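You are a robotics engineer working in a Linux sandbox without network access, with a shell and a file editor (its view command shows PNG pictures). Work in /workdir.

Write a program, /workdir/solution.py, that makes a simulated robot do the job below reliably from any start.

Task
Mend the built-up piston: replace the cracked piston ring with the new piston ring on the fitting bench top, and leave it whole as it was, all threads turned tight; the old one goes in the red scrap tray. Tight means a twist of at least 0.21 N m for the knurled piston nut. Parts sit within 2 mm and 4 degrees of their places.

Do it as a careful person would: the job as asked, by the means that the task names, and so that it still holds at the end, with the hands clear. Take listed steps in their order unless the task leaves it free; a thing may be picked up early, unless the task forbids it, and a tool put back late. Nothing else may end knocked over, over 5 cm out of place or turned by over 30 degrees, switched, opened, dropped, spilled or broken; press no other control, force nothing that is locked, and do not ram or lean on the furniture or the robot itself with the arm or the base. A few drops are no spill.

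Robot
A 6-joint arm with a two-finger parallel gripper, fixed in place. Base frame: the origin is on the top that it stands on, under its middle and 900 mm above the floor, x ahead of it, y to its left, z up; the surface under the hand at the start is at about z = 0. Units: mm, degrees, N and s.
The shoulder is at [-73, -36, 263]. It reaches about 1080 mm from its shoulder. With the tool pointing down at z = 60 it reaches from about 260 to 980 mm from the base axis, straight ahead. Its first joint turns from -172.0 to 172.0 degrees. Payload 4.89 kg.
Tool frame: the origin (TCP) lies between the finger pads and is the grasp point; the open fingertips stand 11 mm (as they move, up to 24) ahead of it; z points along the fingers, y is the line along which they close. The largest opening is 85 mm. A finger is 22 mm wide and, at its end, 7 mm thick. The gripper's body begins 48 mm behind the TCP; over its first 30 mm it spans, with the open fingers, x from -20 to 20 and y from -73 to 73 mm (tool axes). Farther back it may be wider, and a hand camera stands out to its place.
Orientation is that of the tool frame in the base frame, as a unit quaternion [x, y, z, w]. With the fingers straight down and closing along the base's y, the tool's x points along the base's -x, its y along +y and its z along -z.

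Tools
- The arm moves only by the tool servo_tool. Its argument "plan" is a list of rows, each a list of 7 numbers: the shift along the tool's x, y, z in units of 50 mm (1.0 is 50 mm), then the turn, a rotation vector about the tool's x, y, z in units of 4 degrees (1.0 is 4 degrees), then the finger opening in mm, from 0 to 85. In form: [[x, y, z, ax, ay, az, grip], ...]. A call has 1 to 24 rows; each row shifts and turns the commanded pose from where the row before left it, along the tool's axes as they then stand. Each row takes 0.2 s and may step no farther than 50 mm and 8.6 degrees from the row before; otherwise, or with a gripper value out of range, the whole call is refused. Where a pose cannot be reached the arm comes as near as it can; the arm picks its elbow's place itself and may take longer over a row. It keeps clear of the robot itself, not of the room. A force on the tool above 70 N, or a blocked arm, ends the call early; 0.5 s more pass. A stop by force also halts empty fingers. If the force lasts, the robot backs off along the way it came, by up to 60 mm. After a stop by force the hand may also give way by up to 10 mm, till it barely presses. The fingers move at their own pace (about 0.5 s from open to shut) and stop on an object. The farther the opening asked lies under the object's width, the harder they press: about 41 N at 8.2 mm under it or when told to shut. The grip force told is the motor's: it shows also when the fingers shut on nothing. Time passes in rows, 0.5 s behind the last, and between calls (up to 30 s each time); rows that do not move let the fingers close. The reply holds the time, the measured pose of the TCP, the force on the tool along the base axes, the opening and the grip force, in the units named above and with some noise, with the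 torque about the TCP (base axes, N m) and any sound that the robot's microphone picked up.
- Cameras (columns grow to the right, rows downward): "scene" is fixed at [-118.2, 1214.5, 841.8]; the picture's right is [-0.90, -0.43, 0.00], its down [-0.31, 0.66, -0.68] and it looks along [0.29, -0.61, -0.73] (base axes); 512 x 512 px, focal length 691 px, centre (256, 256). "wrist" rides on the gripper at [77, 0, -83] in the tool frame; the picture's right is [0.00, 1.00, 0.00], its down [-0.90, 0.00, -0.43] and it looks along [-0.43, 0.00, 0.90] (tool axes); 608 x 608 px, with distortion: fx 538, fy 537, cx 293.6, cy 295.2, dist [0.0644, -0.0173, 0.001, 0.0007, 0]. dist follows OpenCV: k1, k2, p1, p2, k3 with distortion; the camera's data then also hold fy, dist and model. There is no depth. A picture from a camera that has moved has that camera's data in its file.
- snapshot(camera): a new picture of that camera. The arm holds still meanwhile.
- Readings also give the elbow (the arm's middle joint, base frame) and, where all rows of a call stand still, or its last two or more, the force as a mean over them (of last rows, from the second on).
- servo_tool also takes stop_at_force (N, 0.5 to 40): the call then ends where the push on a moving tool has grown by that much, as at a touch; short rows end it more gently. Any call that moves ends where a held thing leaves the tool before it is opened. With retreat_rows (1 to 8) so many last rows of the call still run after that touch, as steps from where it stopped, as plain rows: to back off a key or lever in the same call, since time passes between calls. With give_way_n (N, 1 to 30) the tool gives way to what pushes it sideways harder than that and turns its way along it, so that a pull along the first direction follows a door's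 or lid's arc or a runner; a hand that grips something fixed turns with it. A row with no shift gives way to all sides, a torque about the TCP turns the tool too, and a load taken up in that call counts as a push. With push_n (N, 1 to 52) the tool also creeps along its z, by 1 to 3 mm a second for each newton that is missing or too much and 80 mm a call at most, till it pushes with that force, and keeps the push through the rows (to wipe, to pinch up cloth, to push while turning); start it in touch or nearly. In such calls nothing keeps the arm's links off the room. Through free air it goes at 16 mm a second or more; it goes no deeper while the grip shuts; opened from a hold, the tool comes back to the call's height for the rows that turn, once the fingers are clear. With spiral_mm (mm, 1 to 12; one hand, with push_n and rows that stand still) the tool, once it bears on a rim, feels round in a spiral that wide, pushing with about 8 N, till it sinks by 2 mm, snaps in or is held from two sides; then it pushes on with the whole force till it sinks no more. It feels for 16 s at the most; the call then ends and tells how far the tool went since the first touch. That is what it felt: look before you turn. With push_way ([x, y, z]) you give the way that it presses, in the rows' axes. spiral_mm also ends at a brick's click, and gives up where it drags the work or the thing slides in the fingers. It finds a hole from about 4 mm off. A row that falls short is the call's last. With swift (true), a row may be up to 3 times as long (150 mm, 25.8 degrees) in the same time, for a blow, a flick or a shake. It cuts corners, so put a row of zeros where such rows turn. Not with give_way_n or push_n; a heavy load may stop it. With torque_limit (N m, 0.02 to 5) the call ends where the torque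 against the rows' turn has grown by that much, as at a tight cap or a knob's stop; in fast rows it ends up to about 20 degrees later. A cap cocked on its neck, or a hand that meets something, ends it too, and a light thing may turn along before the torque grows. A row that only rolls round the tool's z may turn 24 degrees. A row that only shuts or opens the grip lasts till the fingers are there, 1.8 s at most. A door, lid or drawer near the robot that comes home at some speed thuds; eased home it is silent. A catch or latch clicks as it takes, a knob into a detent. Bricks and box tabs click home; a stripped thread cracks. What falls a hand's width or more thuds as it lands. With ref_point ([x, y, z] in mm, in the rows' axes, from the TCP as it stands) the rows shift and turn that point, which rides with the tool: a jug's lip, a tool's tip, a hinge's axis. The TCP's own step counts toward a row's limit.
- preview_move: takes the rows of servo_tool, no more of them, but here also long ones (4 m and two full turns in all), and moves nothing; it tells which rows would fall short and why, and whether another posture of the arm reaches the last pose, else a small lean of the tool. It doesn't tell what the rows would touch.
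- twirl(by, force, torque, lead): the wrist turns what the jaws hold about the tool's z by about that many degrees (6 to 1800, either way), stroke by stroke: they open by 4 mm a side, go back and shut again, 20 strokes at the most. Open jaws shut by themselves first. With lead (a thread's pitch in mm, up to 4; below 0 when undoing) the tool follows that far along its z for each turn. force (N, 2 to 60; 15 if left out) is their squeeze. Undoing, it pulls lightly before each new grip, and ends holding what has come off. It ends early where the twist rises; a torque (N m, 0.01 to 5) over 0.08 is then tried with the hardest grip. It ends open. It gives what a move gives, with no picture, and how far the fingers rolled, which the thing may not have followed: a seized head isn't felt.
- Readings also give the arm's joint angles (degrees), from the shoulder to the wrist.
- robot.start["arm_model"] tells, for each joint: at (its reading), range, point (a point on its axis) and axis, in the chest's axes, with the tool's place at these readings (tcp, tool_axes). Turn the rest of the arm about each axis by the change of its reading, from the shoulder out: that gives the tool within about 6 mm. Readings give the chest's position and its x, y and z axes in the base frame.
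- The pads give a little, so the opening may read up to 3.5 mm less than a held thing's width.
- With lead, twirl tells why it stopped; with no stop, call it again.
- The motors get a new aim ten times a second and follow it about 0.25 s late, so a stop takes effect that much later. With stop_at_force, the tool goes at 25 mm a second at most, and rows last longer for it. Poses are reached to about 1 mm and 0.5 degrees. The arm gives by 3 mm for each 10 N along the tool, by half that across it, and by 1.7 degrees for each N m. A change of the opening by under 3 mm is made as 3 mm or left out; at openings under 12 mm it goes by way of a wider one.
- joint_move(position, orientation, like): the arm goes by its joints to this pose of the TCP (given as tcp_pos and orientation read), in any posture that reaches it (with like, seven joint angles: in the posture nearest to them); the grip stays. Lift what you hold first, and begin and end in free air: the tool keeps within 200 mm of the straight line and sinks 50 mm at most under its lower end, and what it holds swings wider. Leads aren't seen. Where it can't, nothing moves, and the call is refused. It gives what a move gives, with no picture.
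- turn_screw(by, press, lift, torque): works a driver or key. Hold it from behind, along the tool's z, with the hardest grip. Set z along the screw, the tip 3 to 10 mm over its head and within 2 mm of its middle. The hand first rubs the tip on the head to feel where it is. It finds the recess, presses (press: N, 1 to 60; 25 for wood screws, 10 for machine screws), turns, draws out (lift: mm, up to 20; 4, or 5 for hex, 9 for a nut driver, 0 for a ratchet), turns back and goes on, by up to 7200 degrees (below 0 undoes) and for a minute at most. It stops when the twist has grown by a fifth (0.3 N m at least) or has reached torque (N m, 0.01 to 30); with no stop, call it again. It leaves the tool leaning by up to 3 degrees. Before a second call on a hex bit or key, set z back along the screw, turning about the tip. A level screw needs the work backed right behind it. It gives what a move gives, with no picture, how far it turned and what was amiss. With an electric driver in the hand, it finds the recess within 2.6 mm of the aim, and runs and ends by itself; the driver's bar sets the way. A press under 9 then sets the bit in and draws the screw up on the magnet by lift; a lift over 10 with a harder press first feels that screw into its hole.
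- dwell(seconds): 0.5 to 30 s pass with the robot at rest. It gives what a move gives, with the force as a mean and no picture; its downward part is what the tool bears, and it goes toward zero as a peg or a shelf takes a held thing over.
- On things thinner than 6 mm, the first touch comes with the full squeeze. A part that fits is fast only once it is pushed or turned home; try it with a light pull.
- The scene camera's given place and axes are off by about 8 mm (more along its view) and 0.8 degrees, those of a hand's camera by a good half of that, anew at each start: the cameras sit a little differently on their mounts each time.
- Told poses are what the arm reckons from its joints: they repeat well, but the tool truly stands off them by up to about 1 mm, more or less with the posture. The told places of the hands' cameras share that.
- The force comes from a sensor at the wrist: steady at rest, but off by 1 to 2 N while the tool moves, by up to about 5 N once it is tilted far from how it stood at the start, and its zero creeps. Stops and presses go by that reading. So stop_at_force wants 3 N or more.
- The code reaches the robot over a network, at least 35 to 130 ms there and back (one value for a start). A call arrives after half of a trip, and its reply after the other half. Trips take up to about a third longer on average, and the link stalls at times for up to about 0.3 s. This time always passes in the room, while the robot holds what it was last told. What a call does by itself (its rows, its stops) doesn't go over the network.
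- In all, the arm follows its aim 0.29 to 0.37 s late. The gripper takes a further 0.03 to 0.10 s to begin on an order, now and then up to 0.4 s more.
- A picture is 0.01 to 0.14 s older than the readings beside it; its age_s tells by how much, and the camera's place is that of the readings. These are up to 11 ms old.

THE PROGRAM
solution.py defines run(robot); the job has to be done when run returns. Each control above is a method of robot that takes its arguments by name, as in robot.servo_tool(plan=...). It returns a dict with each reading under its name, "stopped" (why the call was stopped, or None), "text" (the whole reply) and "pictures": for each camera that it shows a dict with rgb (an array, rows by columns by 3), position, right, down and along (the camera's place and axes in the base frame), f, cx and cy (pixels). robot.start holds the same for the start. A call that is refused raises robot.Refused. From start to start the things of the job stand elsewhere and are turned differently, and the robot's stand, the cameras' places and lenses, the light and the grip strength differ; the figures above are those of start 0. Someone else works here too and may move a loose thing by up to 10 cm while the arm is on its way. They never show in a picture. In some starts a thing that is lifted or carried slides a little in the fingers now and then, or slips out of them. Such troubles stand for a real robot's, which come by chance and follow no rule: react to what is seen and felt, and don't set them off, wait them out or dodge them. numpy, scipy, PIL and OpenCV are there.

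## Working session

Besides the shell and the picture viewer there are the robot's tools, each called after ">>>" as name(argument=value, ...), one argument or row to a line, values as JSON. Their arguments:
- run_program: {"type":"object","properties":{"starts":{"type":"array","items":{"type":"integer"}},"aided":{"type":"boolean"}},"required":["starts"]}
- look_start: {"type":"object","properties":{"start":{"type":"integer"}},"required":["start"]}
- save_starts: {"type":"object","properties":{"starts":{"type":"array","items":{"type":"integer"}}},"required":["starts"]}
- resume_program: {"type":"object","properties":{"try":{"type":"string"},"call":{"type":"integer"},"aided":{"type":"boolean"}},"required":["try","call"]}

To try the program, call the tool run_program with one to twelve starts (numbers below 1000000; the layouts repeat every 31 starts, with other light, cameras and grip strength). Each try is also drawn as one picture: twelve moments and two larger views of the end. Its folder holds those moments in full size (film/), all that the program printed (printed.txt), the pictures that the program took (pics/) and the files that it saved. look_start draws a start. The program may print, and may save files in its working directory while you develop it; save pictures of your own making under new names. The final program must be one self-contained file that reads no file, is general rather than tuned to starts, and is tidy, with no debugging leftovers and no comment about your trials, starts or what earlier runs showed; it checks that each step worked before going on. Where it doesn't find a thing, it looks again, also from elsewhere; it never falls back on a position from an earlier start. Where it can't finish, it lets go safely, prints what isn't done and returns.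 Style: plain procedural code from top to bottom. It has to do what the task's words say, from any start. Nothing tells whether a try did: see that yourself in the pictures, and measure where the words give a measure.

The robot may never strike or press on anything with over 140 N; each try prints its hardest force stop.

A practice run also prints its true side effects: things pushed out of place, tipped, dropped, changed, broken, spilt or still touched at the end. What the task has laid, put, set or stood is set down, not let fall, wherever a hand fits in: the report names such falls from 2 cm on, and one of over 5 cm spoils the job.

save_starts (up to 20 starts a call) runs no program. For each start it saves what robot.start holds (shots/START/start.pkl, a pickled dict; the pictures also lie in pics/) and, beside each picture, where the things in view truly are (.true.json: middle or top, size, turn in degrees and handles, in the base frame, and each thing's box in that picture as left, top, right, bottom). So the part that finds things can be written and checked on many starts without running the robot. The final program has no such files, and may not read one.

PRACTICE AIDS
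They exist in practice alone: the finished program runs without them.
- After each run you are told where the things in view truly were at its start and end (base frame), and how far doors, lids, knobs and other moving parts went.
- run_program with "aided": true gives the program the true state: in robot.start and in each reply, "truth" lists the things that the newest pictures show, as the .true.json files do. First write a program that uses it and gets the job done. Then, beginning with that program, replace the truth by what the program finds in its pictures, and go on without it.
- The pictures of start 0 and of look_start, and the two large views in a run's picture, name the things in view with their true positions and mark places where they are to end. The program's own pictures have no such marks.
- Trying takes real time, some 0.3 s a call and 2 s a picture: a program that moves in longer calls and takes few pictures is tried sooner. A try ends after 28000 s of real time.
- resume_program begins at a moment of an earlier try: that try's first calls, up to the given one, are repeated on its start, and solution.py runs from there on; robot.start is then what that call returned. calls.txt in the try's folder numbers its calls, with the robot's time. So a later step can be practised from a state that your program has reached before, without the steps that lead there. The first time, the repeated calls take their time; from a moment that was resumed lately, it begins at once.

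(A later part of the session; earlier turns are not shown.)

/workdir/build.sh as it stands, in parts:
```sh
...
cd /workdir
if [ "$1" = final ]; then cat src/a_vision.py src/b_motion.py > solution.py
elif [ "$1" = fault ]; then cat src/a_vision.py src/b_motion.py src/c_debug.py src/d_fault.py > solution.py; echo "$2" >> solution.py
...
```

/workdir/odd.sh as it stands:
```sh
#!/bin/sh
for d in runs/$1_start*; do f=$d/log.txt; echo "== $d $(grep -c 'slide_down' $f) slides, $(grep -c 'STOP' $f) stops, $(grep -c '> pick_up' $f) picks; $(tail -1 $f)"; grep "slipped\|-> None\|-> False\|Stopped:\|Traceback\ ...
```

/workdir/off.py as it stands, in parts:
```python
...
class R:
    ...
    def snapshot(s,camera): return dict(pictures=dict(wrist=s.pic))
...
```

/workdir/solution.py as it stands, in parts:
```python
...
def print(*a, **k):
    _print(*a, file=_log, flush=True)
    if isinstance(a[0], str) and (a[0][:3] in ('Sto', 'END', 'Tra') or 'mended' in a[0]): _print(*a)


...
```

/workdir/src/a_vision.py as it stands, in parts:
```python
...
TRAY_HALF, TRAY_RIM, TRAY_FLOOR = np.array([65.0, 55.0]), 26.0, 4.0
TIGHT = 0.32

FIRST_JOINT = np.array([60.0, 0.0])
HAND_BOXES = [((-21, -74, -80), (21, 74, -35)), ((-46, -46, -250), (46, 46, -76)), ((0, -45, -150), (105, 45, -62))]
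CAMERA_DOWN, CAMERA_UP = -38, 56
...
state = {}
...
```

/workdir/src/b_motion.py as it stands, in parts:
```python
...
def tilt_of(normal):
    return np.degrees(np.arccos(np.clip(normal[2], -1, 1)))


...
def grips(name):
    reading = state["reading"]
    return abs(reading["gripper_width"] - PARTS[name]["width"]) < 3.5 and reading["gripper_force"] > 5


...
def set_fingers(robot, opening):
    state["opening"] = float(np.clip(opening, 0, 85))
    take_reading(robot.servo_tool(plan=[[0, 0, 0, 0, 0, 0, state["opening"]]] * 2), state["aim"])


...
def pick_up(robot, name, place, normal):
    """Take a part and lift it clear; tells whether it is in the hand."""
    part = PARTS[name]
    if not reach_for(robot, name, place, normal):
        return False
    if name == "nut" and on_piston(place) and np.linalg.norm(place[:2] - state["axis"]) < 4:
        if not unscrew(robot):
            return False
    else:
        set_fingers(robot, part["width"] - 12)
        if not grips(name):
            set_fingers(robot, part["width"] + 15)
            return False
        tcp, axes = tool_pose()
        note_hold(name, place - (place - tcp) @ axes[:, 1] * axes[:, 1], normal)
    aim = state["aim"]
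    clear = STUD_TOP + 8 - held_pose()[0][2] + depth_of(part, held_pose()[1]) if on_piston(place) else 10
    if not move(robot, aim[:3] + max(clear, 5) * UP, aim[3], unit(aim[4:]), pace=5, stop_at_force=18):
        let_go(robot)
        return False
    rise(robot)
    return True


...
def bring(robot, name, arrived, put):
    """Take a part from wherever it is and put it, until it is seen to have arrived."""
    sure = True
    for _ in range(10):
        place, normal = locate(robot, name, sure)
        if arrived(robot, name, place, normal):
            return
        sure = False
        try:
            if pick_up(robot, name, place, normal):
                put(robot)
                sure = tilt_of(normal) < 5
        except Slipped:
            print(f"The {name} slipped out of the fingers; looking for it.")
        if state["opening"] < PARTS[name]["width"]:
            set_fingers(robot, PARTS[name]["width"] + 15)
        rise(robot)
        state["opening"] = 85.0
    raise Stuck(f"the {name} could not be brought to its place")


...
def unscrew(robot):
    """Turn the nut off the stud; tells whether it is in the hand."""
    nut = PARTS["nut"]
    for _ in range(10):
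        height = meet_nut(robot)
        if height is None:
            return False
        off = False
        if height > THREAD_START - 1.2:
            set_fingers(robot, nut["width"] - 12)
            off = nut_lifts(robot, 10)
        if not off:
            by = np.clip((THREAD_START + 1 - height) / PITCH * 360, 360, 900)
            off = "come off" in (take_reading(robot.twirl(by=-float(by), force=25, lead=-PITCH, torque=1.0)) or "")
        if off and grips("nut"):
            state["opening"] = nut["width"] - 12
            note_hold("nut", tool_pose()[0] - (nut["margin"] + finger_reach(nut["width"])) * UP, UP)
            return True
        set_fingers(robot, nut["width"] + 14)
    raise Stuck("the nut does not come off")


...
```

>>> run_program(
  starts=[0,4,8,11],
  aided=true,
)

```text
start 0: the program ran to its end; ended at 373 s after 203 calls; force stops 0; side effects: none; picture: runs/021_start0/film.png
truly, at the start (base frame, mm): piston ring middle [36.0, 708.0, 4.0], turned 40.0 degrees; bronze spacer ring middle [144.0, 670.0, 82.0], turned 90.0 degrees; piston ring middle [144.0, 670.0, 90.0], turned 90.0 degrees; piston follower middle [144.0, 670.0, 99.0], turned 90.0 degrees; knurled piston nut middle [144.0, 670.0, 110.0], turned 90.0 degrees; cracked piston ring middle [144.0, 670.0, 74.0], turned 90.0 degrees; scrap tray top [204.0, 914.0, 4.0], turned 115.0 degrees; ear defenders middle [-296.0, 490.0, 418.0], turned -90.0 degrees; steel parts dish middle [-176.0, 300.0, 21.0], turned 90.0 degrees; job card middle [-136.0, 470.0, 0.0], turned 96.0 degrees; ink pad middle [-136.0, 640.0, 8.0], turned 90.0 degrees
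truly, at the end (base frame, mm): piston ring middle [207.0, 914.0, 8.0], turned -144.0 degrees; bronze spacer ring middle [144.0, 670.0, 82.0], turned 90.0 degrees; piston ring middle [144.0, 670.0, 90.0], turned 90.0 degrees; piston follower middle [144.0, 670.0, 99.0], turned 90.0 degrees; knurled piston nut middle [144.0, 670.0, 110.0], turned 90.0 degrees; cracked piston ring middle [144.0, 670.0, 74.0], turned 90.0 degrees; scrap tray top [204.0, 914.0, 4.0], turned 115.0 degrees; red scrap tray middle [204.0, 914.0, 13.0], turned 115.0 degrees; chip brush middle [164.0, 1210.0, 8.0], turned -175.0 degrees; rubber stamp middle [-136.0, 770.0, 39.0], turned 90.0 degrees; bench lamp middle [-67.0, 1150.0, 228.0], turned 75.0 degrees
DROP tray 45 [(1, 0)]; DROP bench 45 [(2, 0)]; DROP tray 80 [(1, 0)]; DROP bench 80 [(0, 0)]; DROP bench 133 [(1, 0)]; DROP tray 110 [(0, 0)]; DROP bench 133 [(1, 0)]; DROP tray 133 [(1, 0)]; DROP tray 133 [(19, 0)]; DROP tray 164 [(2, 0)]; DROP tray 164 [(3, 0)]; END t 370.7 calls 192 pics 27 cpu 92.910745654

start 4: the program ran to its end; ended at 347 s after 186 calls; force stops 0; side effects: none; picture: runs/021_start4/film.png
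truly, at the start (base frame, mm): piston ring middle [257.0, 612.0, 4.0], turned 107.0 degrees; bronze spacer ring middle [144.0, 621.0, 82.0], turned 90.0 degrees; piston ring middle [144.0, 621.0, 90.0], turned 90.0 degrees; piston follower middle [144.0, 621.0, 99.0], turned 90.0 degrees; knurled piston nut middle [144.0, 621.0, 110.0], turned 90.0 degrees; cracked piston ring middle [144.0, 621.0, 73.0], turned 90.0 degrees; scrap tray top [227.0, 767.0, 4.0], turned 82.0 degrees; ear defenders middle [-296.0, 441.0, 418.0], turned -90.0 degrees
truly, at the end (base frame, mm): piston ring middle [221.0, 759.0, 8.0], turned 33.0 degrees; bronze spacer ring middle [144.0, 621.0, 82.0], turned 90.0 degrees; piston ring middle [144.0, 621.0, 90.0], turned 90.0 degrees; piston follower middle [144.0, 621.0, 99.0], turned 90.0 degrees; knurled piston nut middle [144.0, 621.0, 110.0], turned 90.0 degrees; cracked piston ring middle [144.0, 621.0, 73.0], turned 90.0 degrees; scrap tray top [227.0, 767.0, 4.0], turned 82.0 degrees; red scrap tray middle [227.0, 767.0, 13.0], turned 82.0 degrees; second fitting bench drawer middle [133.0, 724.0, -123.0], slid to 0.0 (shut 0.0, open 445.0); rubber stamp middle [-136.0, 721.0, 39.0], turned 90.0 degrees; ink pad middle [-136.0, 591.0, 8.0], turned 90.0 degrees
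truly, parts that move: second fitting bench drawer slides from 0 (shut) to 445 (open) mm: 0 at the start, 0 to 0 on the way, 0 at the end
DROP tray 45 [(1, 0)]; DROP bench 45 [(2, 0)]; DROP tray 80 [(5, 0)]; DROP bench 80 [(23, 0)]; DROP bench 133 [(2, 0)]; DROP tray 110 [(1, 0)]; DROP bench 133 [(0, 0)]; DROP tray 133 [(2, 0)]; DROP tray 133 [(1, 0)]; DROP tray 164 [(3, 0)]; DROP tray 164 [(7, 0)]; END t 343.9 calls 175 pics 23 cpu 79.460610681

start 8: the program ran to its end; ended at 394 s after 207 calls; force stops 0; side effects: none; picture: runs/021_start8/film.png
truly, at the start (base frame, mm): piston ring middle [133.0, 557.0, 4.0], turned 162.0 degrees; bronze spacer ring middle [94.0, 670.0, 82.0], turned 90.0 degrees; piston ring middle [94.0, 670.0, 90.0], turned 90.0 degrees; piston follower middle [94.0, 670.0, 99.0], turned 90.0 degrees; knurled piston nut middle [94.0, 670.0, 110.0], turned 90.0 degrees; cracked piston ring middle [94.0, 670.0, 74.0], turned 90.0 degrees; scrap tray top [31.0, 849.0, 4.0], turned 62.0 degrees; ear defenders middle [-346.0, 490.0, 418.0], turned -90.0 degrees; ink pad middle [-186.0, 640.0, 8.0], turned 90.0 degrees; pipe wrench middle [-353.0, 770.0, 341.0], turned 19.0 degrees; job card middle [-186.0, 470.0, 0.0], turned 96.0 degrees; rubber stamp middle [-186.0, 770.0, 39.0], turned 90.0 degrees; red scrap tray middle [31.0, 849.0, 13.0], turned 62.0 degrees
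truly, at the end (base frame, mm): piston ring middle [33.0, 853.0, 8.0], turned -130.0 degrees; bronze spacer ring middle [94.0, 670.0, 82.0], turned 90.0 degrees; piston ring middle [94.0, 670.0, 90.0], turned 90.0 degrees; piston follower middle [94.0, 670.0, 99.0], turned 90.0 degrees; knurled piston nut middle [94.0, 670.0, 110.0], turned 90.0 degrees; cracked piston ring middle [94.0, 670.0, 74.0], turned 90.0 degrees; scrap tray top [31.0, 849.0, 4.0], turned 62.0 degrees; red scrap tray middle [31.0, 849.0, 13.0], turned 62.0 degrees; rubber stamp middle [-186.0, 770.0, 39.0], turned 90.0 degrees; second fitting bench drawer middle [82.0, 773.0, -122.0], slid to 0.0 (shut 0.0, open 445.0); ink pad middle [-186.0, 640.0, 8.0], turned 90.0 degrees; bench lamp middle [-117.0, 1150.0, 228.0], turned 75.0 degrees; pipe wrench middle [-353.0, 770.0, 341.0], turned 19.0 degrees; bench lamp plug middle [-388.0, 930.0, 120.0], turned 90.0 degrees; bench lamp cord middle [-335.0, 1031.0, 15.0]
truly, parts that move: second fitting bench drawer slides from 0 (shut) to 445 (open) mm: 0 at the start, 0 to 0 on the way, 0 at the end
DROP tray 45 [(1, 0)]; DROP bench 45 [(1, 0)]; DROP tray 80 [(12, 0)]; DROP bench 80 [(1, 0)]; DROP bench 133 [(12, 0)]; DROP tray 110 [(0, 0)]; DROP bench 133 [(1, 0)]; DROP tray 133 [(0, 0)]; DROP tray 133 [(11, 0)]; DROP tray 164 [(0, 0)]; DROP tray 164 [(1, 0)]; END t 391.7 calls 196 pics 30 cpu 97.509787321

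start 11: the program ran to its end; ended at 361 s after 186 calls; force stops 0; side effects: none; picture: runs/021_start11/film.png
truly, at the start (base frame, mm): piston ring middle [526.0, 81.0, 4.0], turned -117.0 degrees; bronze spacer ring middle [574.0, 303.0, 82.0], turned 45.0 degrees; piston ring middle [574.0, 303.0, 91.0], turned 45.0 degrees; piston follower middle [574.0, 303.0, 99.0], turned 45.0 degrees; knurled piston nut middle [574.0, 303.0, 110.0], turned 45.0 degrees; cracked piston ring middle [574.0, 303.0, 74.0], turned 45.0 degrees; scrap tray top [759.0, 454.0, 4.0], turned 52.0 degrees; vice jaw middle [260.0, -288.0, 70.0], slid to 0.0 (shut 0.0, open 80.0)
truly, at the end (base frame, mm): piston ring middle [761.0, 453.0, 8.0], turned 121.0 degrees; bronze spacer ring middle [574.0, 303.0, 82.0], turned 45.0 degrees; piston ring middle [574.0, 303.0, 91.0], turned 45.0 degrees; piston follower middle [574.0, 303.0, 99.0], turned 45.0 degrees; knurled piston nut middle [574.0, 303.0, 110.0], turned 45.0 degrees; cracked piston ring middle [574.0, 303.0, 74.0], turned 45.0 degrees; scrap tray top [759.0, 454.0, 4.0], turned 52.0 degrees; red scrap tray middle [759.0, 454.0, 13.0], turned 52.0 degrees; second fitting bench drawer middle [639.0, 384.0, -122.0], slid to 0.0 (shut 0.0, open 445.0); chip brush middle [970.0, 670.0, 8.0], turned 140.0 degrees; rubber stamp middle [447.0, 571.0, 39.0], turned 45.0 degrees; ink pad middle [355.0, 479.0, 8.0], turned 45.0 degrees
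truly, parts that move: vice jaw slides from 0 (shut) to 80 (open) mm: 0 at the start, 0 to 0 on the way, 0 at the end; second fitting bench drawer slides from 0 (shut) to 445 (open) mm: 0 at the start, 0 to 0 on the way, 0 at the end; left fitting bench drawer slides from 0 (shut) to 445 (open) mm: 0 at the start, 0 to 0 on the way, 0 at the end
DROP tray 45 [(1, 0)]; DROP bench 45 [(0, 0)]; DROP tray 80 [(0, 0)]; DROP bench 80 [(0, 0)]; DROP bench 133 [(6, 0)]; DROP tray 110 [(0, 0)]; DROP bench 133 [(0, 0)]; DROP tray 133 [(1, 0)]; DROP tray 133 [(1, 0)]; DROP tray 164 [(1, 0)]; DROP tray 164 [(1, 0)]; END t 358.6 calls 175 pics 23 cpu 87.835570742
```

```bash
cd /workdir && cp src_020/solution.py solution.py && python3 - <<'EOF'
import glob,re
for f in sorted(glob.glob('/workdir/runs/0*_start*/log.txt')+glob.glob('/workdir/runs/00*_start*/printed.txt')):
    L=open(f).read().split('\n')
    for i,l in enumerate(L):
        if 'left the' in l and 'servo_tool' in l:
            m=re.search(r't ([\d.]+) \[.*?\] part \[(.*?)\]',l)
            if not m: continue
            p=[float(x) for x in m.group(2).split()]
            name=next((re.search('The (.*) slipped',x).group(1) for x in L[i:i+6] if 'slipped' in x),'?')
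            e=next((x for x in L[i:i+60] if 'examine' in x and '-> (' in x),None)
            q=[float(x) for x in re.search(r'-> \(\[(.*?)\]',e).group(1).split()] if e else None
            n=re.search(r'\], \[(.*?)\]',e).group(1).split()[-1] if e else None
            st=re.search('STOP\d+',l)
            print(f.split('/')[3][:13],name,'z %.0f'%p[2],st and st.group(0),'thud' in l,'->', q and 'd %.0f z %.0f'%(((q[0]-p[0])**2+(q[1]-p[1])**2)**.5,q[2]),n)
EOF
```

```text
012_start10 spacer z 102 STOP6 False -> d 1 z 77 1.
012_start12 follower z 10 STOP3 False -> d 1 z -0 1.
012_start14 spacer z 92 STOP5 False -> d 1 z -0 1.
015_start0 follower z 135 STOP7 False -> d 12 z 0 1.
015_start13 nut z 129 STOP5 True -> d 2 z -0 1.
015_start13 cracked ring z 110 STOP6 False -> d 2 z 87 0.79
015_start13 cracked ring z 151 STOP5 False -> None None
015_start6 new ring z 115 STOP7 False -> d 3 z -0 1.
016_start0 new ring z 132 STOP7 False -> d 4 z -0 1.
016_start0 new ring z 120 STOP4 False -> d 9 z 87 0.74
016_start0 spacer z 131 STOP7 False -> d 2 z -0 1.
016_start0 follower z 10 STOP3 False -> d 1 z -0 1.
016_start8 cracked ring z 79 STOP5 False -> d 2 z 71 1.
017_start12 follower z 88 STOP5 False -> d 6 z -0 1.
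018_start5 nut z 93 STOP5 False -> d 9 z 14 0.02
019_start101 spacer z 104 STOP6 False -> d 2 z 77 1.
019_start101 spacer z 133 STOP5 False -> d 30 z -0 1.
019_start103 follower z 121 STOP6 False -> d 1 z 94 1.
019_start103 cracked ring z 164 STOP6 True -> d 159 z 9 0.95
019_start95 nut z 98 STOP5 False -> d 12 z -0 1.
021_start0 ? z 124 STOP7 False -> d 1 z -0 1.<stdin>:13: SyntaxWarning: invalid escape sequence '\d'
```

```bash
cd /workdir && cat > solution.py <<'EOF'
import numpy as np
def run(robot):
    def show(tag):
        r = robot.snapshot(camera='scene')
        print(tag, r['t'], r['tcp_pos'], r['gripper_width'], r['gripper_force'], [(x['centre'], x['tilt']) for x in r.get('truth') or [] if 'cracked' in x['name']])
    show('start')
    for k in range(3):
        r = robot.servo_tool(plan=[[0, 0, 0.6 if k == 0 else 0.0, 0, 0, 1.0 if k == 0 else 0, 48.3]])
        print(r['stopped'])
        for _ in range(4): show(k)
EOF
```

```text
(no output)
```

>>> resume_program(
  try="020_start21",
  call=120,
  aided=true,
)

```text
start 21: the program crashed; ended at 468 s after 1 calls; force stops 0; side effects: ring cracked on the floor; ring cracked was dropped, not set down; picture: runs/022_start21/film.png
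truly, at the start (base frame, mm): piston ring middle [149.0, 513.0, 4.0], turned 174.0 degrees; bronze spacer ring middle [144.0, 670.0, 82.0], turned 90.0 degrees; piston ring middle [144.0, 670.0, 90.0], turned 90.0 degrees; piston follower middle [144.0, 670.0, 99.0], turned 90.0 degrees; knurled piston nut middle [144.0, 670.0, 110.0], turned 90.0 degrees; cracked piston ring middle [144.0, 670.0, 74.0], turned 90.0 degrees
truly, at the end (base frame, mm): piston ring middle [149.0, 513.0, 4.0], turned 174.0 degrees; bronze spacer ring middle [78.0, 827.0, 5.0], turned 98.0 degrees; piston ring middle [259.0, 592.0, 4.0], turned 76.0 degrees; piston follower middle [24.0, 736.0, 5.0], turned 98.0 degrees; knurled piston nut middle [24.0, 603.0, 7.0], turned 101.0 degrees; cracked piston ring middle [234.0, 838.0, 165.0], turned 87.0 degrees; scrap tray top [234.0, 836.0, 4.0], turned 56.0 degrees; red scrap tray middle [234.0, 836.0, 13.0], turned 56.0 degrees; second fitting bench drawer middle [132.0, 773.0, -122.0], slid to 0.0 (shut 0.0, open 445.0); rubber stamp middle [-136.0, 770.0, 39.0], turned 90.0 degrees; ink pad middle [-136.0, 640.0, 8.0], turned 90.0 degrees
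truly, parts that move: second fitting bench drawer slides from 0 (shut) to 445 (open) mm: 0 at the start, 0 to 0 on the way, 0 at the end; left fitting bench drawer slides from 0 (shut) to 445 (open) mm: 0 at the start, 0 to 0 on the way, 0 at the end
Traceback (most recent call last):
  File "solution.py", line 6, in run
    show('start')
    ~~~~^^^^^^^^^
  File "solution.py", line 5, in show
    print(tag, r['t'], r['tcp_pos'], r['gripper_width'], r['gripper_force'], [(x['centre'], x['tilt']) for x in r.get('truth') or [] if 'cracked' in x['name']])
               ~^^^^^
KeyError: 't'
```

```bash
cd /workdir && cat > solution.py <<'EOF'
def run(robot):
    def show(tag):
        r = robot.snapshot(camera='scene')
        print(tag, [(x['centre'], x['tilt']) for x in r.get('truth') or [] if 'cracked' in x['name']], end='; ')
    print({k: robot.start.get(k) for k in ('t', 'gripper_width', 'gripper_force')})
    for k in range(26): show(k)
    r = robot.dwell(seconds=0.5)
    print(r['t'], r['gripper_width'], r['gripper_force'], r['text'][-200:])
EOF
```

```text
(no output)
```

>>> resume_program(
  try="020_start21",
  call=120,
  aided=true,
)

```text
start 21: the program ran to its end; ended at 472 s after 27 calls; force stops 0; side effects: ring cracked on the floor; ring cracked was dropped, not set down; picture: runs/023_start21/film.png
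truly, at the start (base frame, mm): piston ring middle [149.0, 513.0, 4.0], turned 174.0 degrees; bronze spacer ring middle [144.0, 670.0, 82.0], turned 90.0 degrees; piston ring middle [144.0, 670.0, 90.0], turned 90.0 degrees; piston follower middle [144.0, 670.0, 99.0], turned 90.0 degrees; knurled piston nut middle [144.0, 670.0, 110.0], turned 90.0 degrees; cracked piston ring middle [144.0, 670.0, 74.0], turned 90.0 degrees
truly, at the end (base frame, mm): piston ring middle [149.0, 513.0, 4.0], turned 174.0 degrees; bronze spacer ring middle [78.0, 827.0, 5.0], turned 98.0 degrees; piston ring middle [259.0, 592.0, 4.0], turned 76.0 degrees; piston follower middle [24.0, 736.0, 5.0], turned 98.0 degrees; knurled piston nut middle [24.0, 603.0, 7.0], turned 101.0 degrees; scrap tray top [234.0, 836.0, 4.0], turned 56.0 degrees; red scrap tray middle [234.0, 836.0, 13.0], turned 56.0 degrees; second fitting bench drawer middle [132.0, 773.0, -122.0], slid to 0.0 (shut 0.0, open 445.0); rubber stamp middle [-136.0, 770.0, 39.0], turned 90.0 degrees; ink pad middle [-136.0, 640.0, 8.0], turned 90.0 degrees
truly, parts that move: second fitting bench drawer slides from 0 (shut) to 445 (open) mm: 0 at the start, 0 to 0 on the way, 0 at the end
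{'t': 467.3, 'gripper_width': 60.5, 'gripper_force': 37.7}
0 [([234.0, 838.0, 165.0], 1)]; 1 [([234.0, 838.0, 165.0], 1)]; 2 [([234.0, 838.0, 165.0], 1)]; 3 [([234.0, 838.0, 165.0], 1)]; 4 [([234.0, 838.0, 165.0], 1)]; 5 [([234.0, 838.0, 165.0], 1)]; 6 [([219.0, 843.0, 119.0], 33)]; 7 [([235.0, 841.0, 58.0], 2)]; 8 [([284.0, 832.0, 48.0], 114)]; 9 [([319.0, 829.0, 38.0], 133)]; 10 [([335.0, 833.0, 24.0], 123)]; 11 [([354.0, 861.0, 1.0], 153)]; 12 [([393.0, 867.0, -60.0], 83)]; 13 [([432.0, 872.0, -261.0], 103)]; 14 [([474.0, 878.0, -639.0], 152)]; 15 [([440.0, 868.0, -796.0], 135)]; 16 [([330.0, 844.0, -744.0], 90)]; 17 [([297.0, 821.0, -855.0], 172)]; 18 [([298.0, 818.0, -894.0], 178)]; 19 [([298.0, 818.0, -897.0], 180)]; 20 [([298.0, 818.0, -896.0], 180)]; 21 [([298.0, 818.0, -896.0], 180)]; 22 [([298.0, 818.0, -896.0], 180)]; 23 [([298.0, 818.0, -896.0], 180)]; 24 [([298.0, 818.0, -896.0], 180)]; 25 [([298.0, 818.0, -896.0], 180)]; 471.7 48.8 0.0 ipper_force: 0.0
joint angles: [69.4, 57.1, 0.0, 42.9, 100.1, 90.2, -0.2]
elbow: [178.9, 336.1, 493.9]
chest position: [0.1, 0.0, 263.0]
chest axes: [[1.0, 0.0, 0.0], [0.0, 1.0, 0.0], [0.0, 0.0, 1.0]]
```

```bash
cd /workdir && cat > solution.py <<'EOF'
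def run(robot):
    def show(tag):
        r = robot.snapshot(camera='scene')
        return [([int(c) for c in x['centre']], x['tilt']) for x in r.get('truth') or [] if 'cracked' in x['name']]
    r = robot.servo_tool(plan=[[0, 0, 0, 0, 0, 0, 57.5]])
    print(r['t'], r['gripper_width'], r['gripper_force'], r['stopped'])
    last = None
    for k in range(16):
        now = show(k)
        if now != last: print(k, now, end='; ')
        last = now
    r = robot.dwell(seconds=1.5)
    print(r['t'], r['gripper_width'], r['gripper_force'], show(0))
EOF
```

```text
(no output)
```

>>> resume_program(
  try="020_start21",
  call=118,
  aided=true,
)

```text
start 21: the program ran to its end; ended at 472 s after 19 calls; force stops 0; side effects: ring cracked was dropped, not set down; picture: runs/024_start21/film.png
truly, at the start (base frame, mm): piston ring middle [149.0, 513.0, 4.0], turned 174.0 degrees; bronze spacer ring middle [144.0, 670.0, 82.0], turned 90.0 degrees; piston ring middle [144.0, 670.0, 90.0], turned 90.0 degrees; piston follower middle [144.0, 670.0, 99.0], turned 90.0 degrees; knurled piston nut middle [144.0, 670.0, 110.0], turned 90.0 degrees; cracked piston ring middle [144.0, 670.0, 74.0], turned 90.0 degrees
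truly, at the end (base frame, mm): piston ring middle [149.0, 513.0, 4.0], turned 174.0 degrees; bronze spacer ring middle [78.0, 827.0, 5.0], turned 98.0 degrees; piston ring middle [259.0, 592.0, 4.0], turned 76.0 degrees; piston follower middle [24.0, 736.0, 5.0], turned 98.0 degrees; knurled piston nut middle [24.0, 603.0, 7.0], turned 101.0 degrees; cracked piston ring middle [230.0, 836.0, 8.0], turned 86.0 degrees; scrap tray top [234.0, 836.0, 4.0], turned 56.0 degrees; red scrap tray middle [234.0, 836.0, 13.0], turned 56.0 degrees; second fitting bench drawer middle [132.0, 773.0, -122.0], slid to 0.0 (shut 0.0, open 445.0); rubber stamp middle [-136.0, 770.0, 39.0], turned 90.0 degrees; ink pad middle [-136.0, 640.0, 8.0], turned 90.0 degrees
truly, parts that move: second fitting bench drawer slides from 0 (shut) to 445 (open) mm: 0 at the start, 0 to 0 on the way, 0 at the end; left fitting bench drawer slides from 0 (shut) to 445 (open) mm: 0 at the start, 0 to 0 on the way, 0 at the end
467.8 56.8 0.1 stopped in row 1: the held thing left the tool; the commanded pose is now the measured one
0 [([230, 836, 10], 4)]; 1 [([230, 836, 7], 0)]; 2 [([230, 836, 8], 0)]; 471.9 56.8 0.0 [([230, 836, 8], 0)]
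```

```bash
cd /workdir && python3 - <<'EOF'
def sub(p,pairs):
    s=open(p).read()
    for a,b in pairs:
        assert s.count(a)==1,a
        s=s.replace(a,b)
    open(p,'w').write(s)
sub('src/a_vision.py',[('''TIGHT = 0.32
''','''TIGHT = 0.32
# How far under a part's width the fingers are sent to carry it: gently, so that one that slips is not flung.
SQUEEZE = 4
''')])
sub('src/b_motion.py',[
('''        set_fingers(robot, part["width"] - 12)
        if not grips(name):''','''        set_fingers(robot, part["width"] - SQUEEZE)
        if not grips(name):'''),
('''            state["opening"] = nut["width"] - 12
''','''            state["opening"] = nut["width"] - SQUEEZE
'''),
('''    """Take a part from wherever it is and put it, until it is seen to have arrived."""
    sure = True
''','''    """Take a part from wherever it is and put it, until it is seen to have arrived there without a fall."""
    sure, fallen = True, False
'''),
('''        if arrived(robot, name, place, normal):
''','''        if not fallen and arrived(robot, name, place, normal):
'''),
('''                sure = tilt_of(normal) < 5
        except Slipped:
''','''                sure, fallen = tilt_of(normal) < 5, False
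        except Slipped:
            fallen = True
'''),
])
EOF
./build.sh; cat > slips.py <<'EOF'
import glob,re,sys
for f in sorted(glob.glob('/workdir/runs/%s_start*/log.txt'%sys.argv[1])):
    L=open(f).read().split('\n')
    print(f.split('/')[3],'grip forces',[int(l.split(' f ')[1].split()[0]) for l in L if 'pick_up(' in l and '-> True' in l],'holds',[round(abs(float(re.search(r'\], ([-\d.]+)\) #',l).group(1)))) for l in L if 'measure_hold' in l and 'hold (' in l])
    for i,l in enumerate(L):
        if 'slipped' in l:
            s=next((x for x in L[i-1:i-4:-1] if 'left the' in x and 'servo_tool' in x),None)
            m=s and re.search(r't ([\d.]+) \[.*?\] part \[(.*?)\]',s)
            if not m: print('   ',l,'(no stop)'); continue
            p=[float(x) for x in m.group(2).split()]
            e=next((x for x in L[i:i+60] if 'examine' in x and '-> (' in x),None)
            q=[float(x) for x in re.search(r'-> \(\[(.*?)\]',e).group(1).split()] if e else None
            n=re.search(r'\], \[(.*?)\]',e).group(1).split()[-1] if e else None
            print('   ',l[4:].split(' slipped')[0],'z %.0f'%p[2],'->', q and 'd %.0f z %.0f'%(((q[0]-p[0])**2+(q[1]-p[1])**2)**.5,q[2]),n)
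EOF
python3 slips.py 019
```

```text
1257 solution.py
019_start101 grip forces [43, 43, 43, 43, 43, 43, 43, 43, 43, 43] holds [0, 0, 0, 0, 0, 0, 0, 0, 0]
    spacer z 104 -> d 2 z 77 1.
    spacer z 133 -> d 30 z -0 1.
019_start103 grip forces [44, 45, 45, 45, 45, 44, 45, 44, 45, 44, 45] holds [0, 0, 0, 0, 14, 0, 0, 0, 0, 0]
    follower z 121 -> d 1 z 94 1.
    cracked ring z 164 -> d 159 z 9 0.95
019_start104 grip forces [45, 45, 45, 45, 45, 45, 44, 45, 45, 45] holds [0, 0, 0, 0, 0, 0, 0, 0, 0, 0]
019_start106 grip forces [47, 47, 47, 47, 47, 46, 47, 46, 46, 47] holds [0, 0, 0, 0, 0, 0, 0, 0, 0, 0]
019_start107 grip forces [47, 46, 47, 47, 47, 47, 46, 47, 47, 47] holds [0, 0, 0, 0, 0, 0, 0, 0, 0, 0]
019_start109 grip forces [44, 45, 45, 45, 45, 45, 45, 44, 45, 45] holds [0, 0, 0, 0, 0, 0, 0, 0, 0, 0]
019_start110 grip forces [42, 42, 43, 42, 43, 42, 43, 43, 43, 43] holds [0, 0, 0, 0, 0, 0, 0, 0, 0, 0]
019_start112 grip forces [44, 43, 43, 43, 42, 42, 42, 43, 44, 43] holds [0, 0, 0, 0, 1, 0, 0, 0, 0, 0]
019_start95 grip forces [44, 44, 44, 44, 43, 44, 44, 44, 44, 44] holds [0, 0, 0, 0, 0, 0, 0, 0, 0, 0]
    nut z 98 -> d 12 z -0 1.
019_start99 grip forces [44, 44, 44, 44, 44, 44, 44, 44, 44, 43] holds [0, 0, 0, 0, 0, 0, 0, 0, 0, 0]
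```

>>> run_program(
  starts=[21,25,28,101,103,95,104,106],
  aided=true,
)

```text
start 21: the program ran to its end; ended at 817 s after 295 calls; force stops 0; side effects: none; picture: runs/025_start21/film.png
truly, at the start (base frame, mm): piston ring middle [149.0, 513.0, 4.0], turned 174.0 degrees; bronze spacer ring middle [144.0, 670.0, 82.0], turned 90.0 degrees; piston ring middle [144.0, 670.0, 90.0], turned 90.0 degrees; piston follower middle [144.0, 670.0, 99.0], turned 90.0 degrees; knurled piston nut middle [144.0, 670.0, 110.0], turned 90.0 degrees; cracked piston ring middle [144.0, 670.0, 74.0], turned 90.0 degrees
truly, at the end (base frame, mm): piston ring middle [144.0, 670.0, 73.0], turned 178.0 degrees; bronze spacer ring middle [144.0, 670.0, 82.0], turned 83.0 degrees; piston ring middle [144.0, 670.0, 90.0], turned 85.0 degrees; piston follower middle [144.0, 670.0, 99.0], turned 80.0 degrees; knurled piston nut middle [144.0, 670.0, 110.0], turned 62.0 degrees; cracked piston ring middle [231.0, 836.0, 8.0], turned 127.0 degrees; red scrap tray middle [234.0, 836.0, 13.0], turned 56.0 degrees; ink pad middle [-136.0, 640.0, 8.0], turned 90.0 degrees; rubber stamp middle [-136.0, 770.0, 39.0], turned 90.0 degrees; second fitting bench drawer middle [132.0, 773.0, -122.0], slid to 0.0 (shut 0.0, open 445.0); job card middle [-136.0, 470.0, 0.0], turned 96.0 degrees
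truly, parts that move: second fitting bench drawer slides from 0 (shut) to 445 (open) mm: 0 at the start, 0 to 0 on the way, 0 at the end; left fitting bench drawer slides from 0 (shut) to 445 (open) mm: 0 at the start, 0 to 0 on the way, 0 at the end
The piston is mended; its nut bore a twist of 0.33 N m.
END t 817.0 calls 295 pics 53 cpu 123.429432756

start 25: the program ran to its end; ended at 920 s after 319 calls; force stops 0; side effects: none; picture: runs/025_start25/film.png
truly, at the start (base frame, mm): piston ring middle [621.0, -252.0, 4.0], turned -142.0 degrees; bronze spacer ring middle [620.0, -144.0, 82.0], turned 0.0 degrees; piston ring middle [620.0, -144.0, 90.0], turned 0.0 degrees; piston follower middle [620.0, -144.0, 99.0], turned 0.0 degrees; knurled piston nut middle [620.0, -144.0, 110.0], turned 0.0 degrees; cracked piston ring middle [620.0, -144.0, 74.0], turned 0.0 degrees; scrap tray top [824.0, -36.0, 4.0], turned 26.0 degrees; ink pad middle [590.0, 136.0, 8.0], turned 0.0 degrees
truly, at the end (base frame, mm): piston ring middle [620.0, -145.0, 73.0], turned 105.0 degrees; bronze spacer ring middle [619.0, -145.0, 82.0], turned -2.0 degrees; piston ring middle [621.0, -144.0, 90.0], turned -3.0 degrees; piston follower middle [620.0, -144.0, 99.0], turned 1.0 degrees; knurled piston nut middle [620.0, -144.0, 110.0], turned -16.0 degrees; cracked piston ring middle [825.0, -36.0, 8.0], turned 0.0 degrees; red scrap tray middle [824.0, -36.0, 13.0], turned 26.0 degrees; ink pad middle [590.0, 136.0, 8.0], turned 0.0 degrees; rubber stamp middle [720.0, 136.0, 39.0], turned 0.0 degrees; second fitting bench drawer middle [723.0, -132.0, -122.0], slid to 0.0 (shut 0.0, open 445.0); job card middle [420.0, 136.0, 0.0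], turned 6.0 degrees
truly, parts that move: second fitting bench drawer slides from 0 (shut) to 445 (open) mm: 0 at the start, 0 to 0 on the way, 0 at the end; left fitting bench drawer slides from 0 (shut) to 445 (open) mm: 0 at the start, 0 to 0 on the way, 0 at the end
The piston is mended; its nut bore a twist of 0.32 N m.
END t 920.0 calls 319 pics 61 cpu 159.073688903

start 28: the program ran to its end; ended at 940 s after 343 calls; force stops 0; side effects: none; picture: runs/025_start28/film.png
truly, at the start (base frame, mm): piston ring middle [229.0, -416.0, 4.0], turned 110.0 degrees; bronze spacer ring middle [337.0, -469.0, 82.0], turned -45.0 degrees; piston ring middle [337.0, -469.0, 90.0], turned -45.0 degrees; piston follower middle [337.0, -469.0, 99.0], turned -45.0 degrees; knurled piston nut middle [337.0, -469.0, 110.0], turned -45.0 degrees; cracked piston ring middle [337.0, -469.0, 74.0], turned -45.0 degrees; scrap tray top [492.0, -454.0, 4.0], turned -52.0 degrees; ear defenders middle [521.0, -31.0, 418.0], turned 135.0 degrees; pipe wrench middle [724.0, -224.0, 341.0], turned -116.0 degrees; ink pad middle [513.0, -250.0, 8.0], turned -45.0 degrees; job card middle [393.0, -130.0, 0.0], turned -39.0 degrees; rubber stamp middle [605.0, -342.0, 39.0], turned -45.0 degrees; red scrap tray middle [492.0, -454.0, 13.0], turned -52.0 degrees
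truly, at the end (base frame, mm): piston ring middle [337.0, -469.0, 73.0], turned 93.0 degrees; bronze spacer ring middle [337.0, -470.0, 82.0], turned -47.0 degrees; piston ring middle [337.0, -469.0, 90.0], turned -44.0 degrees; piston follower middle [337.0, -470.0, 99.0], turned -45.0 degrees; knurled piston nut middle [337.0, -469.0, 110.0], turned 15.0 degrees; cracked piston ring middle [492.0, -455.0, 8.0], turned -77.0 degrees; scrap tray top [492.0, -454.0, 4.0], turned -52.0 degrees; red scrap tray middle [492.0, -454.0, 13.0], turned -52.0 degrees; ink pad middle [513.0, -250.0, 8.0], turned -45.0 degrees; rubber stamp middle [605.0, -342.0, 39.0], turned -45.0 degrees; second fitting bench drawer middle [418.0, -534.0, -122.0], slid to 0.0 (shut 0.0, open 445.0); job card middle [393.0, -130.0, 0.0], turned -39.0 degrees
truly, parts that move: second fitting bench drawer slides from 0 (shut) to 445 (open) mm: 0 at the start, 0 to 0 on the way, 0 at the end
The piston is mended; its nut bore a twist of 0.34 N m.
END t 940.0 calls 343 pics 64 cpu 158.691529171

start 101: the program ran to its end; ended at 794 s after 281 calls; force stops 0; side effects: none; picture: runs/025_start101/film.png
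truly, at the start (base frame, mm): piston ring middle [133.0, 557.0, 4.0], turned 162.0 degrees; bronze spacer ring middle [94.0, 670.0, 82.0], turned 90.0 degrees; piston ring middle [94.0, 670.0, 90.0], turned 90.0 degrees; piston follower middle [94.0, 670.0, 99.0], turned 90.0 degrees; knurled piston nut middle [94.0, 670.0, 110.0], turned 90.0 degrees; cracked piston ring middle [94.0, 670.0, 74.0], turned 90.0 degrees; scrap tray top [31.0, 849.0, 4.0], turned 62.0 degrees; ear defenders middle [-346.0, 490.0, 418.0], turned -90.0 degrees; pipe wrench middle [-353.0, 770.0, 341.0], turned 19.0 degrees; ink pad middle [-186.0, 640.0, 8.0], turned 90.0 degrees; rubber stamp middle [-186.0, 770.0, 39.0], turned 90.0 degrees; job card middle [-186.0, 470.0, 0.0], turned 96.0 degrees; red scrap tray middle [31.0, 849.0, 13.0], turned 62.0 degrees
truly, at the end (base frame, mm): piston ring middle [95.0, 670.0, 73.0], turned 152.0 degrees; bronze spacer ring middle [94.0, 670.0, 82.0], turned 85.0 degrees; piston ring middle [94.0, 670.0, 90.0], turned 84.0 degrees; piston follower middle [94.0, 670.0, 99.0], turned 85.0 degrees; knurled piston nut middle [94.0, 670.0, 110.0], turned 60.0 degrees; cracked piston ring middle [29.0, 849.0, 8.0], turned 128.0 degrees; scrap tray top [31.0, 849.0, 4.0], turned 62.0 degrees; red scrap tray middle [31.0, 849.0, 13.0], turned 62.0 degrees; ink pad middle [-186.0, 640.0, 8.0], turned 90.0 degrees; rubber stamp middle [-186.0, 770.0, 39.0], turned 90.0 degrees; job card middle [-186.0, 470.0, 0.0], turned 96.0 degrees
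The piston is mended; its nut bore a twist of 0.32 N m.
END t 793.5 calls 281 pics 53 cpu 124.470796833

start 103: the program ran to its end; ended at 982 s after 348 calls; force stops 0; side effects: none; picture: runs/025_start103/film.png
truly, at the start (base frame, mm): piston ring middle [196.0, 676.0, 4.0], turned 1.0 degrees; bronze spacer ring middle [94.0, 720.0, 82.0], turned 90.0 degrees; piston ring middle [94.0, 720.0, 90.0], turned 90.0 degrees; piston follower middle [94.0, 720.0, 99.0], turned 90.0 degrees; knurled piston nut middle [94.0, 720.0, 110.0], turned 90.0 degrees; cracked piston ring middle [94.0, 720.0, 74.0], turned 90.0 degrees; scrap tray top [-2.0, 890.0, 4.0], turned 97.0 degrees; ear defenders middle [-346.0, 540.0, 418.0], turned -90.0 degrees; ink pad middle [-186.0, 690.0, 8.0], turned 90.0 degrees; pipe wrench middle [-353.0, 820.0, 341.0], turned 19.0 degrees; job card middle [-186.0, 520.0, 0.0], turned 96.0 degrees; rubber stamp middle [-186.0, 820.0, 39.0], turned 90.0 degrees; red scrap tray middle [-2.0, 890.0, 13.0], turned 97.0 degrees
truly, at the end (base frame, mm): piston ring middle [93.0, 720.0, 73.0], turned -63.0 degrees; bronze spacer ring middle [94.0, 719.0, 82.0], turned 133.0 degrees; piston ring middle [94.0, 721.0, 90.0], turned 85.0 degrees; piston follower middle [93.0, 720.0, 99.0], turned 83.0 degrees; knurled piston nut middle [94.0, 720.0, 110.0], turned 80.0 degrees; cracked piston ring middle [-2.0, 891.0, 8.0], turned 49.0 degrees; scrap tray top [-2.0, 890.0, 4.0], turned 97.0 degrees; red scrap tray middle [-2.0, 890.0, 13.0], turned 97.0 degrees; ink pad middle [-186.0, 690.0, 8.0], turned 90.0 degrees; rubber stamp middle [-186.0, 820.0, 39.0], turned 90.0 degrees; second fitting bench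 drawer middle [82.0, 823.0, -122.0], slid to 0.0 (shut 0.0, open 445.0); job card middle [-186.0, 520.0, 0.0], turned 96.0 degrees
truly, parts that move: second fitting bench drawer slides from 0 (shut) to 445 (open) mm: 0 at the start, 0 to 0 on the way, 0 at the end; left fitting bench drawer slides from 0 (shut) to 445 (open) mm: 0 at the start, 0 to 0 on the way, 0 at the end
The piston is mended; its nut bore a twist of 0.33 N m.
END t 981.7 calls 348 pics 68 cpu 188.86283587

start 95: the program ran to its end; ended at 864 s after 309 calls; force stops 0; side effects: none; picture: runs/025_start95/film.png
truly, at the start (base frame, mm): piston ring middle [572.0, -45.0, 4.0], turned -114.0 degrees; bronze spacer ring middle [670.0, -144.0, 82.0], turned 0.0 degrees; piston ring middle [670.0, -144.0, 90.0], turned 0.0 degrees; piston follower middle [670.0, -144.0, 99.0], turned 0.0 degrees; knurled piston nut middle [670.0, -144.0, 110.0], turned 0.0 degrees; cracked piston ring middle [670.0, -144.0, 74.0], turned 0.0 degrees; scrap tray top [865.0, -214.0, 4.0], turned -37.0 degrees; vice screw bar middle [30.0, -414.0, 46.0], turned to 0.0 degrees (shut 0.0, open 200.0)
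truly, at the end (base frame, mm): piston ring middle [671.0, -144.0, 73.0], turned -121.0 degrees; bronze spacer ring middle [670.0, -144.0, 82.0], turned -2.0 degrees; piston ring middle [670.0, -144.0, 90.0], turned -3.0 degrees; piston follower middle [670.0, -144.0, 99.0], turned 2.0 degrees; knurled piston nut middle [670.0, -144.0, 110.0], turned -18.0 degrees; cracked piston ring middle [864.0, -215.0, 8.0], turned 44.0 degrees; scrap tray top [865.0, -214.0, 4.0], turned -37.0 degrees; red scrap tray middle [865.0, -214.0, 13.0], turned -37.0 degrees; ink pad middle [640.0, 136.0, 8.0], turned 0.0 degrees; rubber stamp middle [770.0, 136.0, 39.0], turned 0.0 degrees; second fitting bench drawer middle [773.0, -132.0, -122.0], slid to 0.0 (shut 0.0, open 445.0); job card middle [470.0, 136.0, 0.0], turned 6.0 degrees
truly, parts that move: vice screw bar turns from 0 (shut) to 200 (open) degrees: 0 at the start, 0 to 0 on the way, 0 at the end; second fitting bench drawer slides from 0 (shut) to 445 (open) mm: 0 at the start, 0 to 0 on the way, 0 at the end; left fitting bench drawer slides from 0 (shut) to 445 (open) mm: 0 at the start, 0 to 0 on the way, 0 at the end
The piston is mended; its nut bore a twist of 0.32 N m.
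END t 863.7 calls 309 pics 57 cpu 141.740482904

start 104: the program ran to its end; ended at 842 s after 286 calls; force stops 0; side effects: none; picture: runs/025_start104/film.png
truly, at the start (base frame, mm): piston ring middle [526.0, 81.0, 4.0], turned -117.0 degrees; bronze spacer ring middle [574.0, 303.0, 82.0], turned 45.0 degrees; piston ring middle [574.0, 303.0, 91.0], turned 45.0 degrees; piston follower middle [574.0, 303.0, 99.0], turned 45.0 degrees; knurled piston nut middle [574.0, 303.0, 110.0], turned 45.0 degrees; cracked piston ring middle [574.0, 303.0, 74.0], turned 45.0 degrees; scrap tray top [759.0, 454.0, 4.0], turned 52.0 degrees
truly, at the end (base frame, mm): piston ring middle [575.0, 302.0, 74.0], turned -94.0 degrees; bronze spacer ring middle [575.0, 302.0, 82.0], turned 43.0 degrees; piston ring middle [574.0, 303.0, 90.0], turned 41.0 degrees; piston follower middle [574.0, 303.0, 99.0], turned 40.0 degrees; knurled piston nut middle [574.0, 303.0, 110.0], turned 25.0 degrees; cracked piston ring middle [759.0, 454.0, 8.0], turned 20.0 degrees; scrap tray top [759.0, 454.0, 4.0], turned 52.0 degrees; red scrap tray middle [759.0, 454.0, 13.0], turned 52.0 degrees; ink pad middle [355.0, 479.0, 8.0], turned 45.0 degrees; rubber stamp middle [447.0, 571.0, 39.0], turned 45.0 degrees; second fitting bench drawer middle [639.0, 384.0, -122.0], slid to 0.0 (shut 0.0, open 445.0); job card middle [235.0, 359.0, 0.0], turned 51.0 degrees
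truly, parts that move: second fitting bench drawer slides from 0 (shut) to 445 (open) mm: 0 at the start, 0 to 0 on the way, 0 at the end; left fitting bench drawer slides from 0 (shut) to 445 (open) mm: 0 at the start, 0 to 0 on the way, 0 at the end
The piston is mended; its nut bore a twist of 0.35 N m.
END t 842.3 calls 286 pics 53 cpu 121.04781596

start 106: the program ran to its end; ended at 893 s after 313 calls; force stops 0; side effects: none; picture: runs/025_start106/film.png
truly, at the start (base frame, mm): piston ring middle [1.0, 448.0, 3.0], turned -131.0 degrees; bronze spacer ring middle [144.0, 570.0, 82.0], turned 90.0 degrees; piston ring middle [144.0, 570.0, 90.0], turned 90.0 degrees; piston follower middle [144.0, 570.0, 99.0], turned 90.0 degrees; knurled piston nut middle [144.0, 570.0, 110.0], turned 90.0 degrees; cracked piston ring middle [144.0, 570.0, 73.0], turned 90.0 degrees; scrap tray top [101.0, 709.0, 4.0], turned 84.0 degrees
truly, at the end (base frame, mm): piston ring middle [143.0, 570.0, 73.0], turned -145.0 degrees; bronze spacer ring middle [144.0, 569.0, 82.0], turned 87.0 degrees; piston ring middle [144.0, 570.0, 90.0], turned 85.0 degrees; piston follower middle [144.0, 570.0, 99.0], turned 84.0 degrees; knurled piston nut middle [144.0, 570.0, 110.0], turned 64.0 degrees; cracked piston ring middle [100.0, 708.0, 7.0], turned 50.0 degrees; scrap tray top [101.0, 709.0, 4.0], turned 84.0 degrees; red scrap tray middle [101.0, 709.0, 13.0], turned 84.0 degrees; ink pad middle [-136.0, 540.0, 8.0], turned 90.0 degrees; rubber stamp middle [-136.0, 670.0, 39.0], turned 90.0 degrees; job card middle [-136.0, 370.0, 0.0], turned 96.0 degrees
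The piston is mended; its nut bore a twist of 0.33 N m.
END t 893.1 calls 313 pics 60 cpu 163.739354629
```

```bash
cd /workdir; python3 slips.py 025; ./odd.sh 025 4 | grep -v slipped
```

```text
025_start101 grip forces [19, 14, 13, 13, 14, 12, 12, 12, 13, 16] holds [0, 0, 0, 0, 2, 0, 0, 0, 0, 0]
025_start103 grip forces [16, 17, 14, 13, 13, 12, 12, 16, 14, 13, 13, 17] holds [56, 0, 0, 0, 0, 0, 0, 0, 0, 0]
    nut z 127 -> d 12 z -0 1.
    nut z 128 -> d 41 z 13 -0.02
    The spacer slipped out of the fingers; looking for it. (no stop)
025_start104 grip forces [16, 17, 18, 17, 17, 18, 17, 17, 17, 14] holds [0, 0, 0, 0, 0, 0, 0, 0, 0, 0]
025_start106 grip forces [25, 22, 22, 22, 23, 17, 23, 22, 23, 21, 23] holds [0, 0, 0, 0, 0, 0, 0, 0, 0, 0]
    nut z 128 -> d 70 z -0 1.
025_start21 grip forces [17, 12, 13, 12, 12, 12, 12, 13, 11, 15] holds [1, 0, 0, 0, 0, 0, 0, 0, 0, 0]
025_start25 grip forces [20, 23, 19, 23, 21, 23, 23, 23, 23, 19, 18] holds [0, 0, 0, 0, 0, 0, 0, 0, 0, 0, 0]
    follower z 43 -> d 1 z -0 1.
    follower z 9 -> d 1 z -0 1.
025_start28 grip forces [16, 18, 16, 13, 15, 15, 14, 14, 12, 15, 13, 18] holds [0, 0, 0, 0, 0, 0, 0, 0, 0, 0, 2, 0]
    sound ring z 134 -> d 1 z -0 1.
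025_start95 grip forces [15, 17, 17, 17, 17, 17, 17, 17, 17, 18, 17] holds [0, 0, 0, 0, 0, 0, 0, 0, 0, 0, 0]
    follower z 7 -> d 2 z 0 1.
== runs/025_start101 5 slides, 11 stops, 10 picks; END t 793.5 calls 281 pics 53 cpu 124.470796833
== runs/025_start103 5 slides, 13 stops, 13 picks; END t 981.7 calls 348 pics 68 cpu 188.86283587
== runs/025_start104 5 slides, 11 stops, 10 picks; END t 842.3 calls 286 pics 53 cpu 121.04781596
== runs/025_start106 5 slides, 12 stops, 11 picks; END t 893.1 calls 313 pics 60 cpu 163.739354629
 examine(nut [145.81 540.46 127.8 ] True) -> None #47
== runs/025_start21 5 slides, 13 stops, 10 picks; END t 817.0 calls 295 pics 53 cpu 123.429432756
== runs/025_start25 5 slides, 14 stops, 12 picks; END t 920.0 calls 319 pics 61 cpu 159.073688903
== runs/025_start28 6 slides, 18 stops, 13 picks; END t 940.0 calls 343 pics 64 cpu 158.691529171
 pick_up(nut [ 304.36 -600.5 -0. ] [0. 0. 1.]) -> False w 42.3 f 0 #52
== runs/025_start95 5 slides, 14 stops, 11 picks; END t 863.7 calls 309 pics 57 cpu 141.740482904
```

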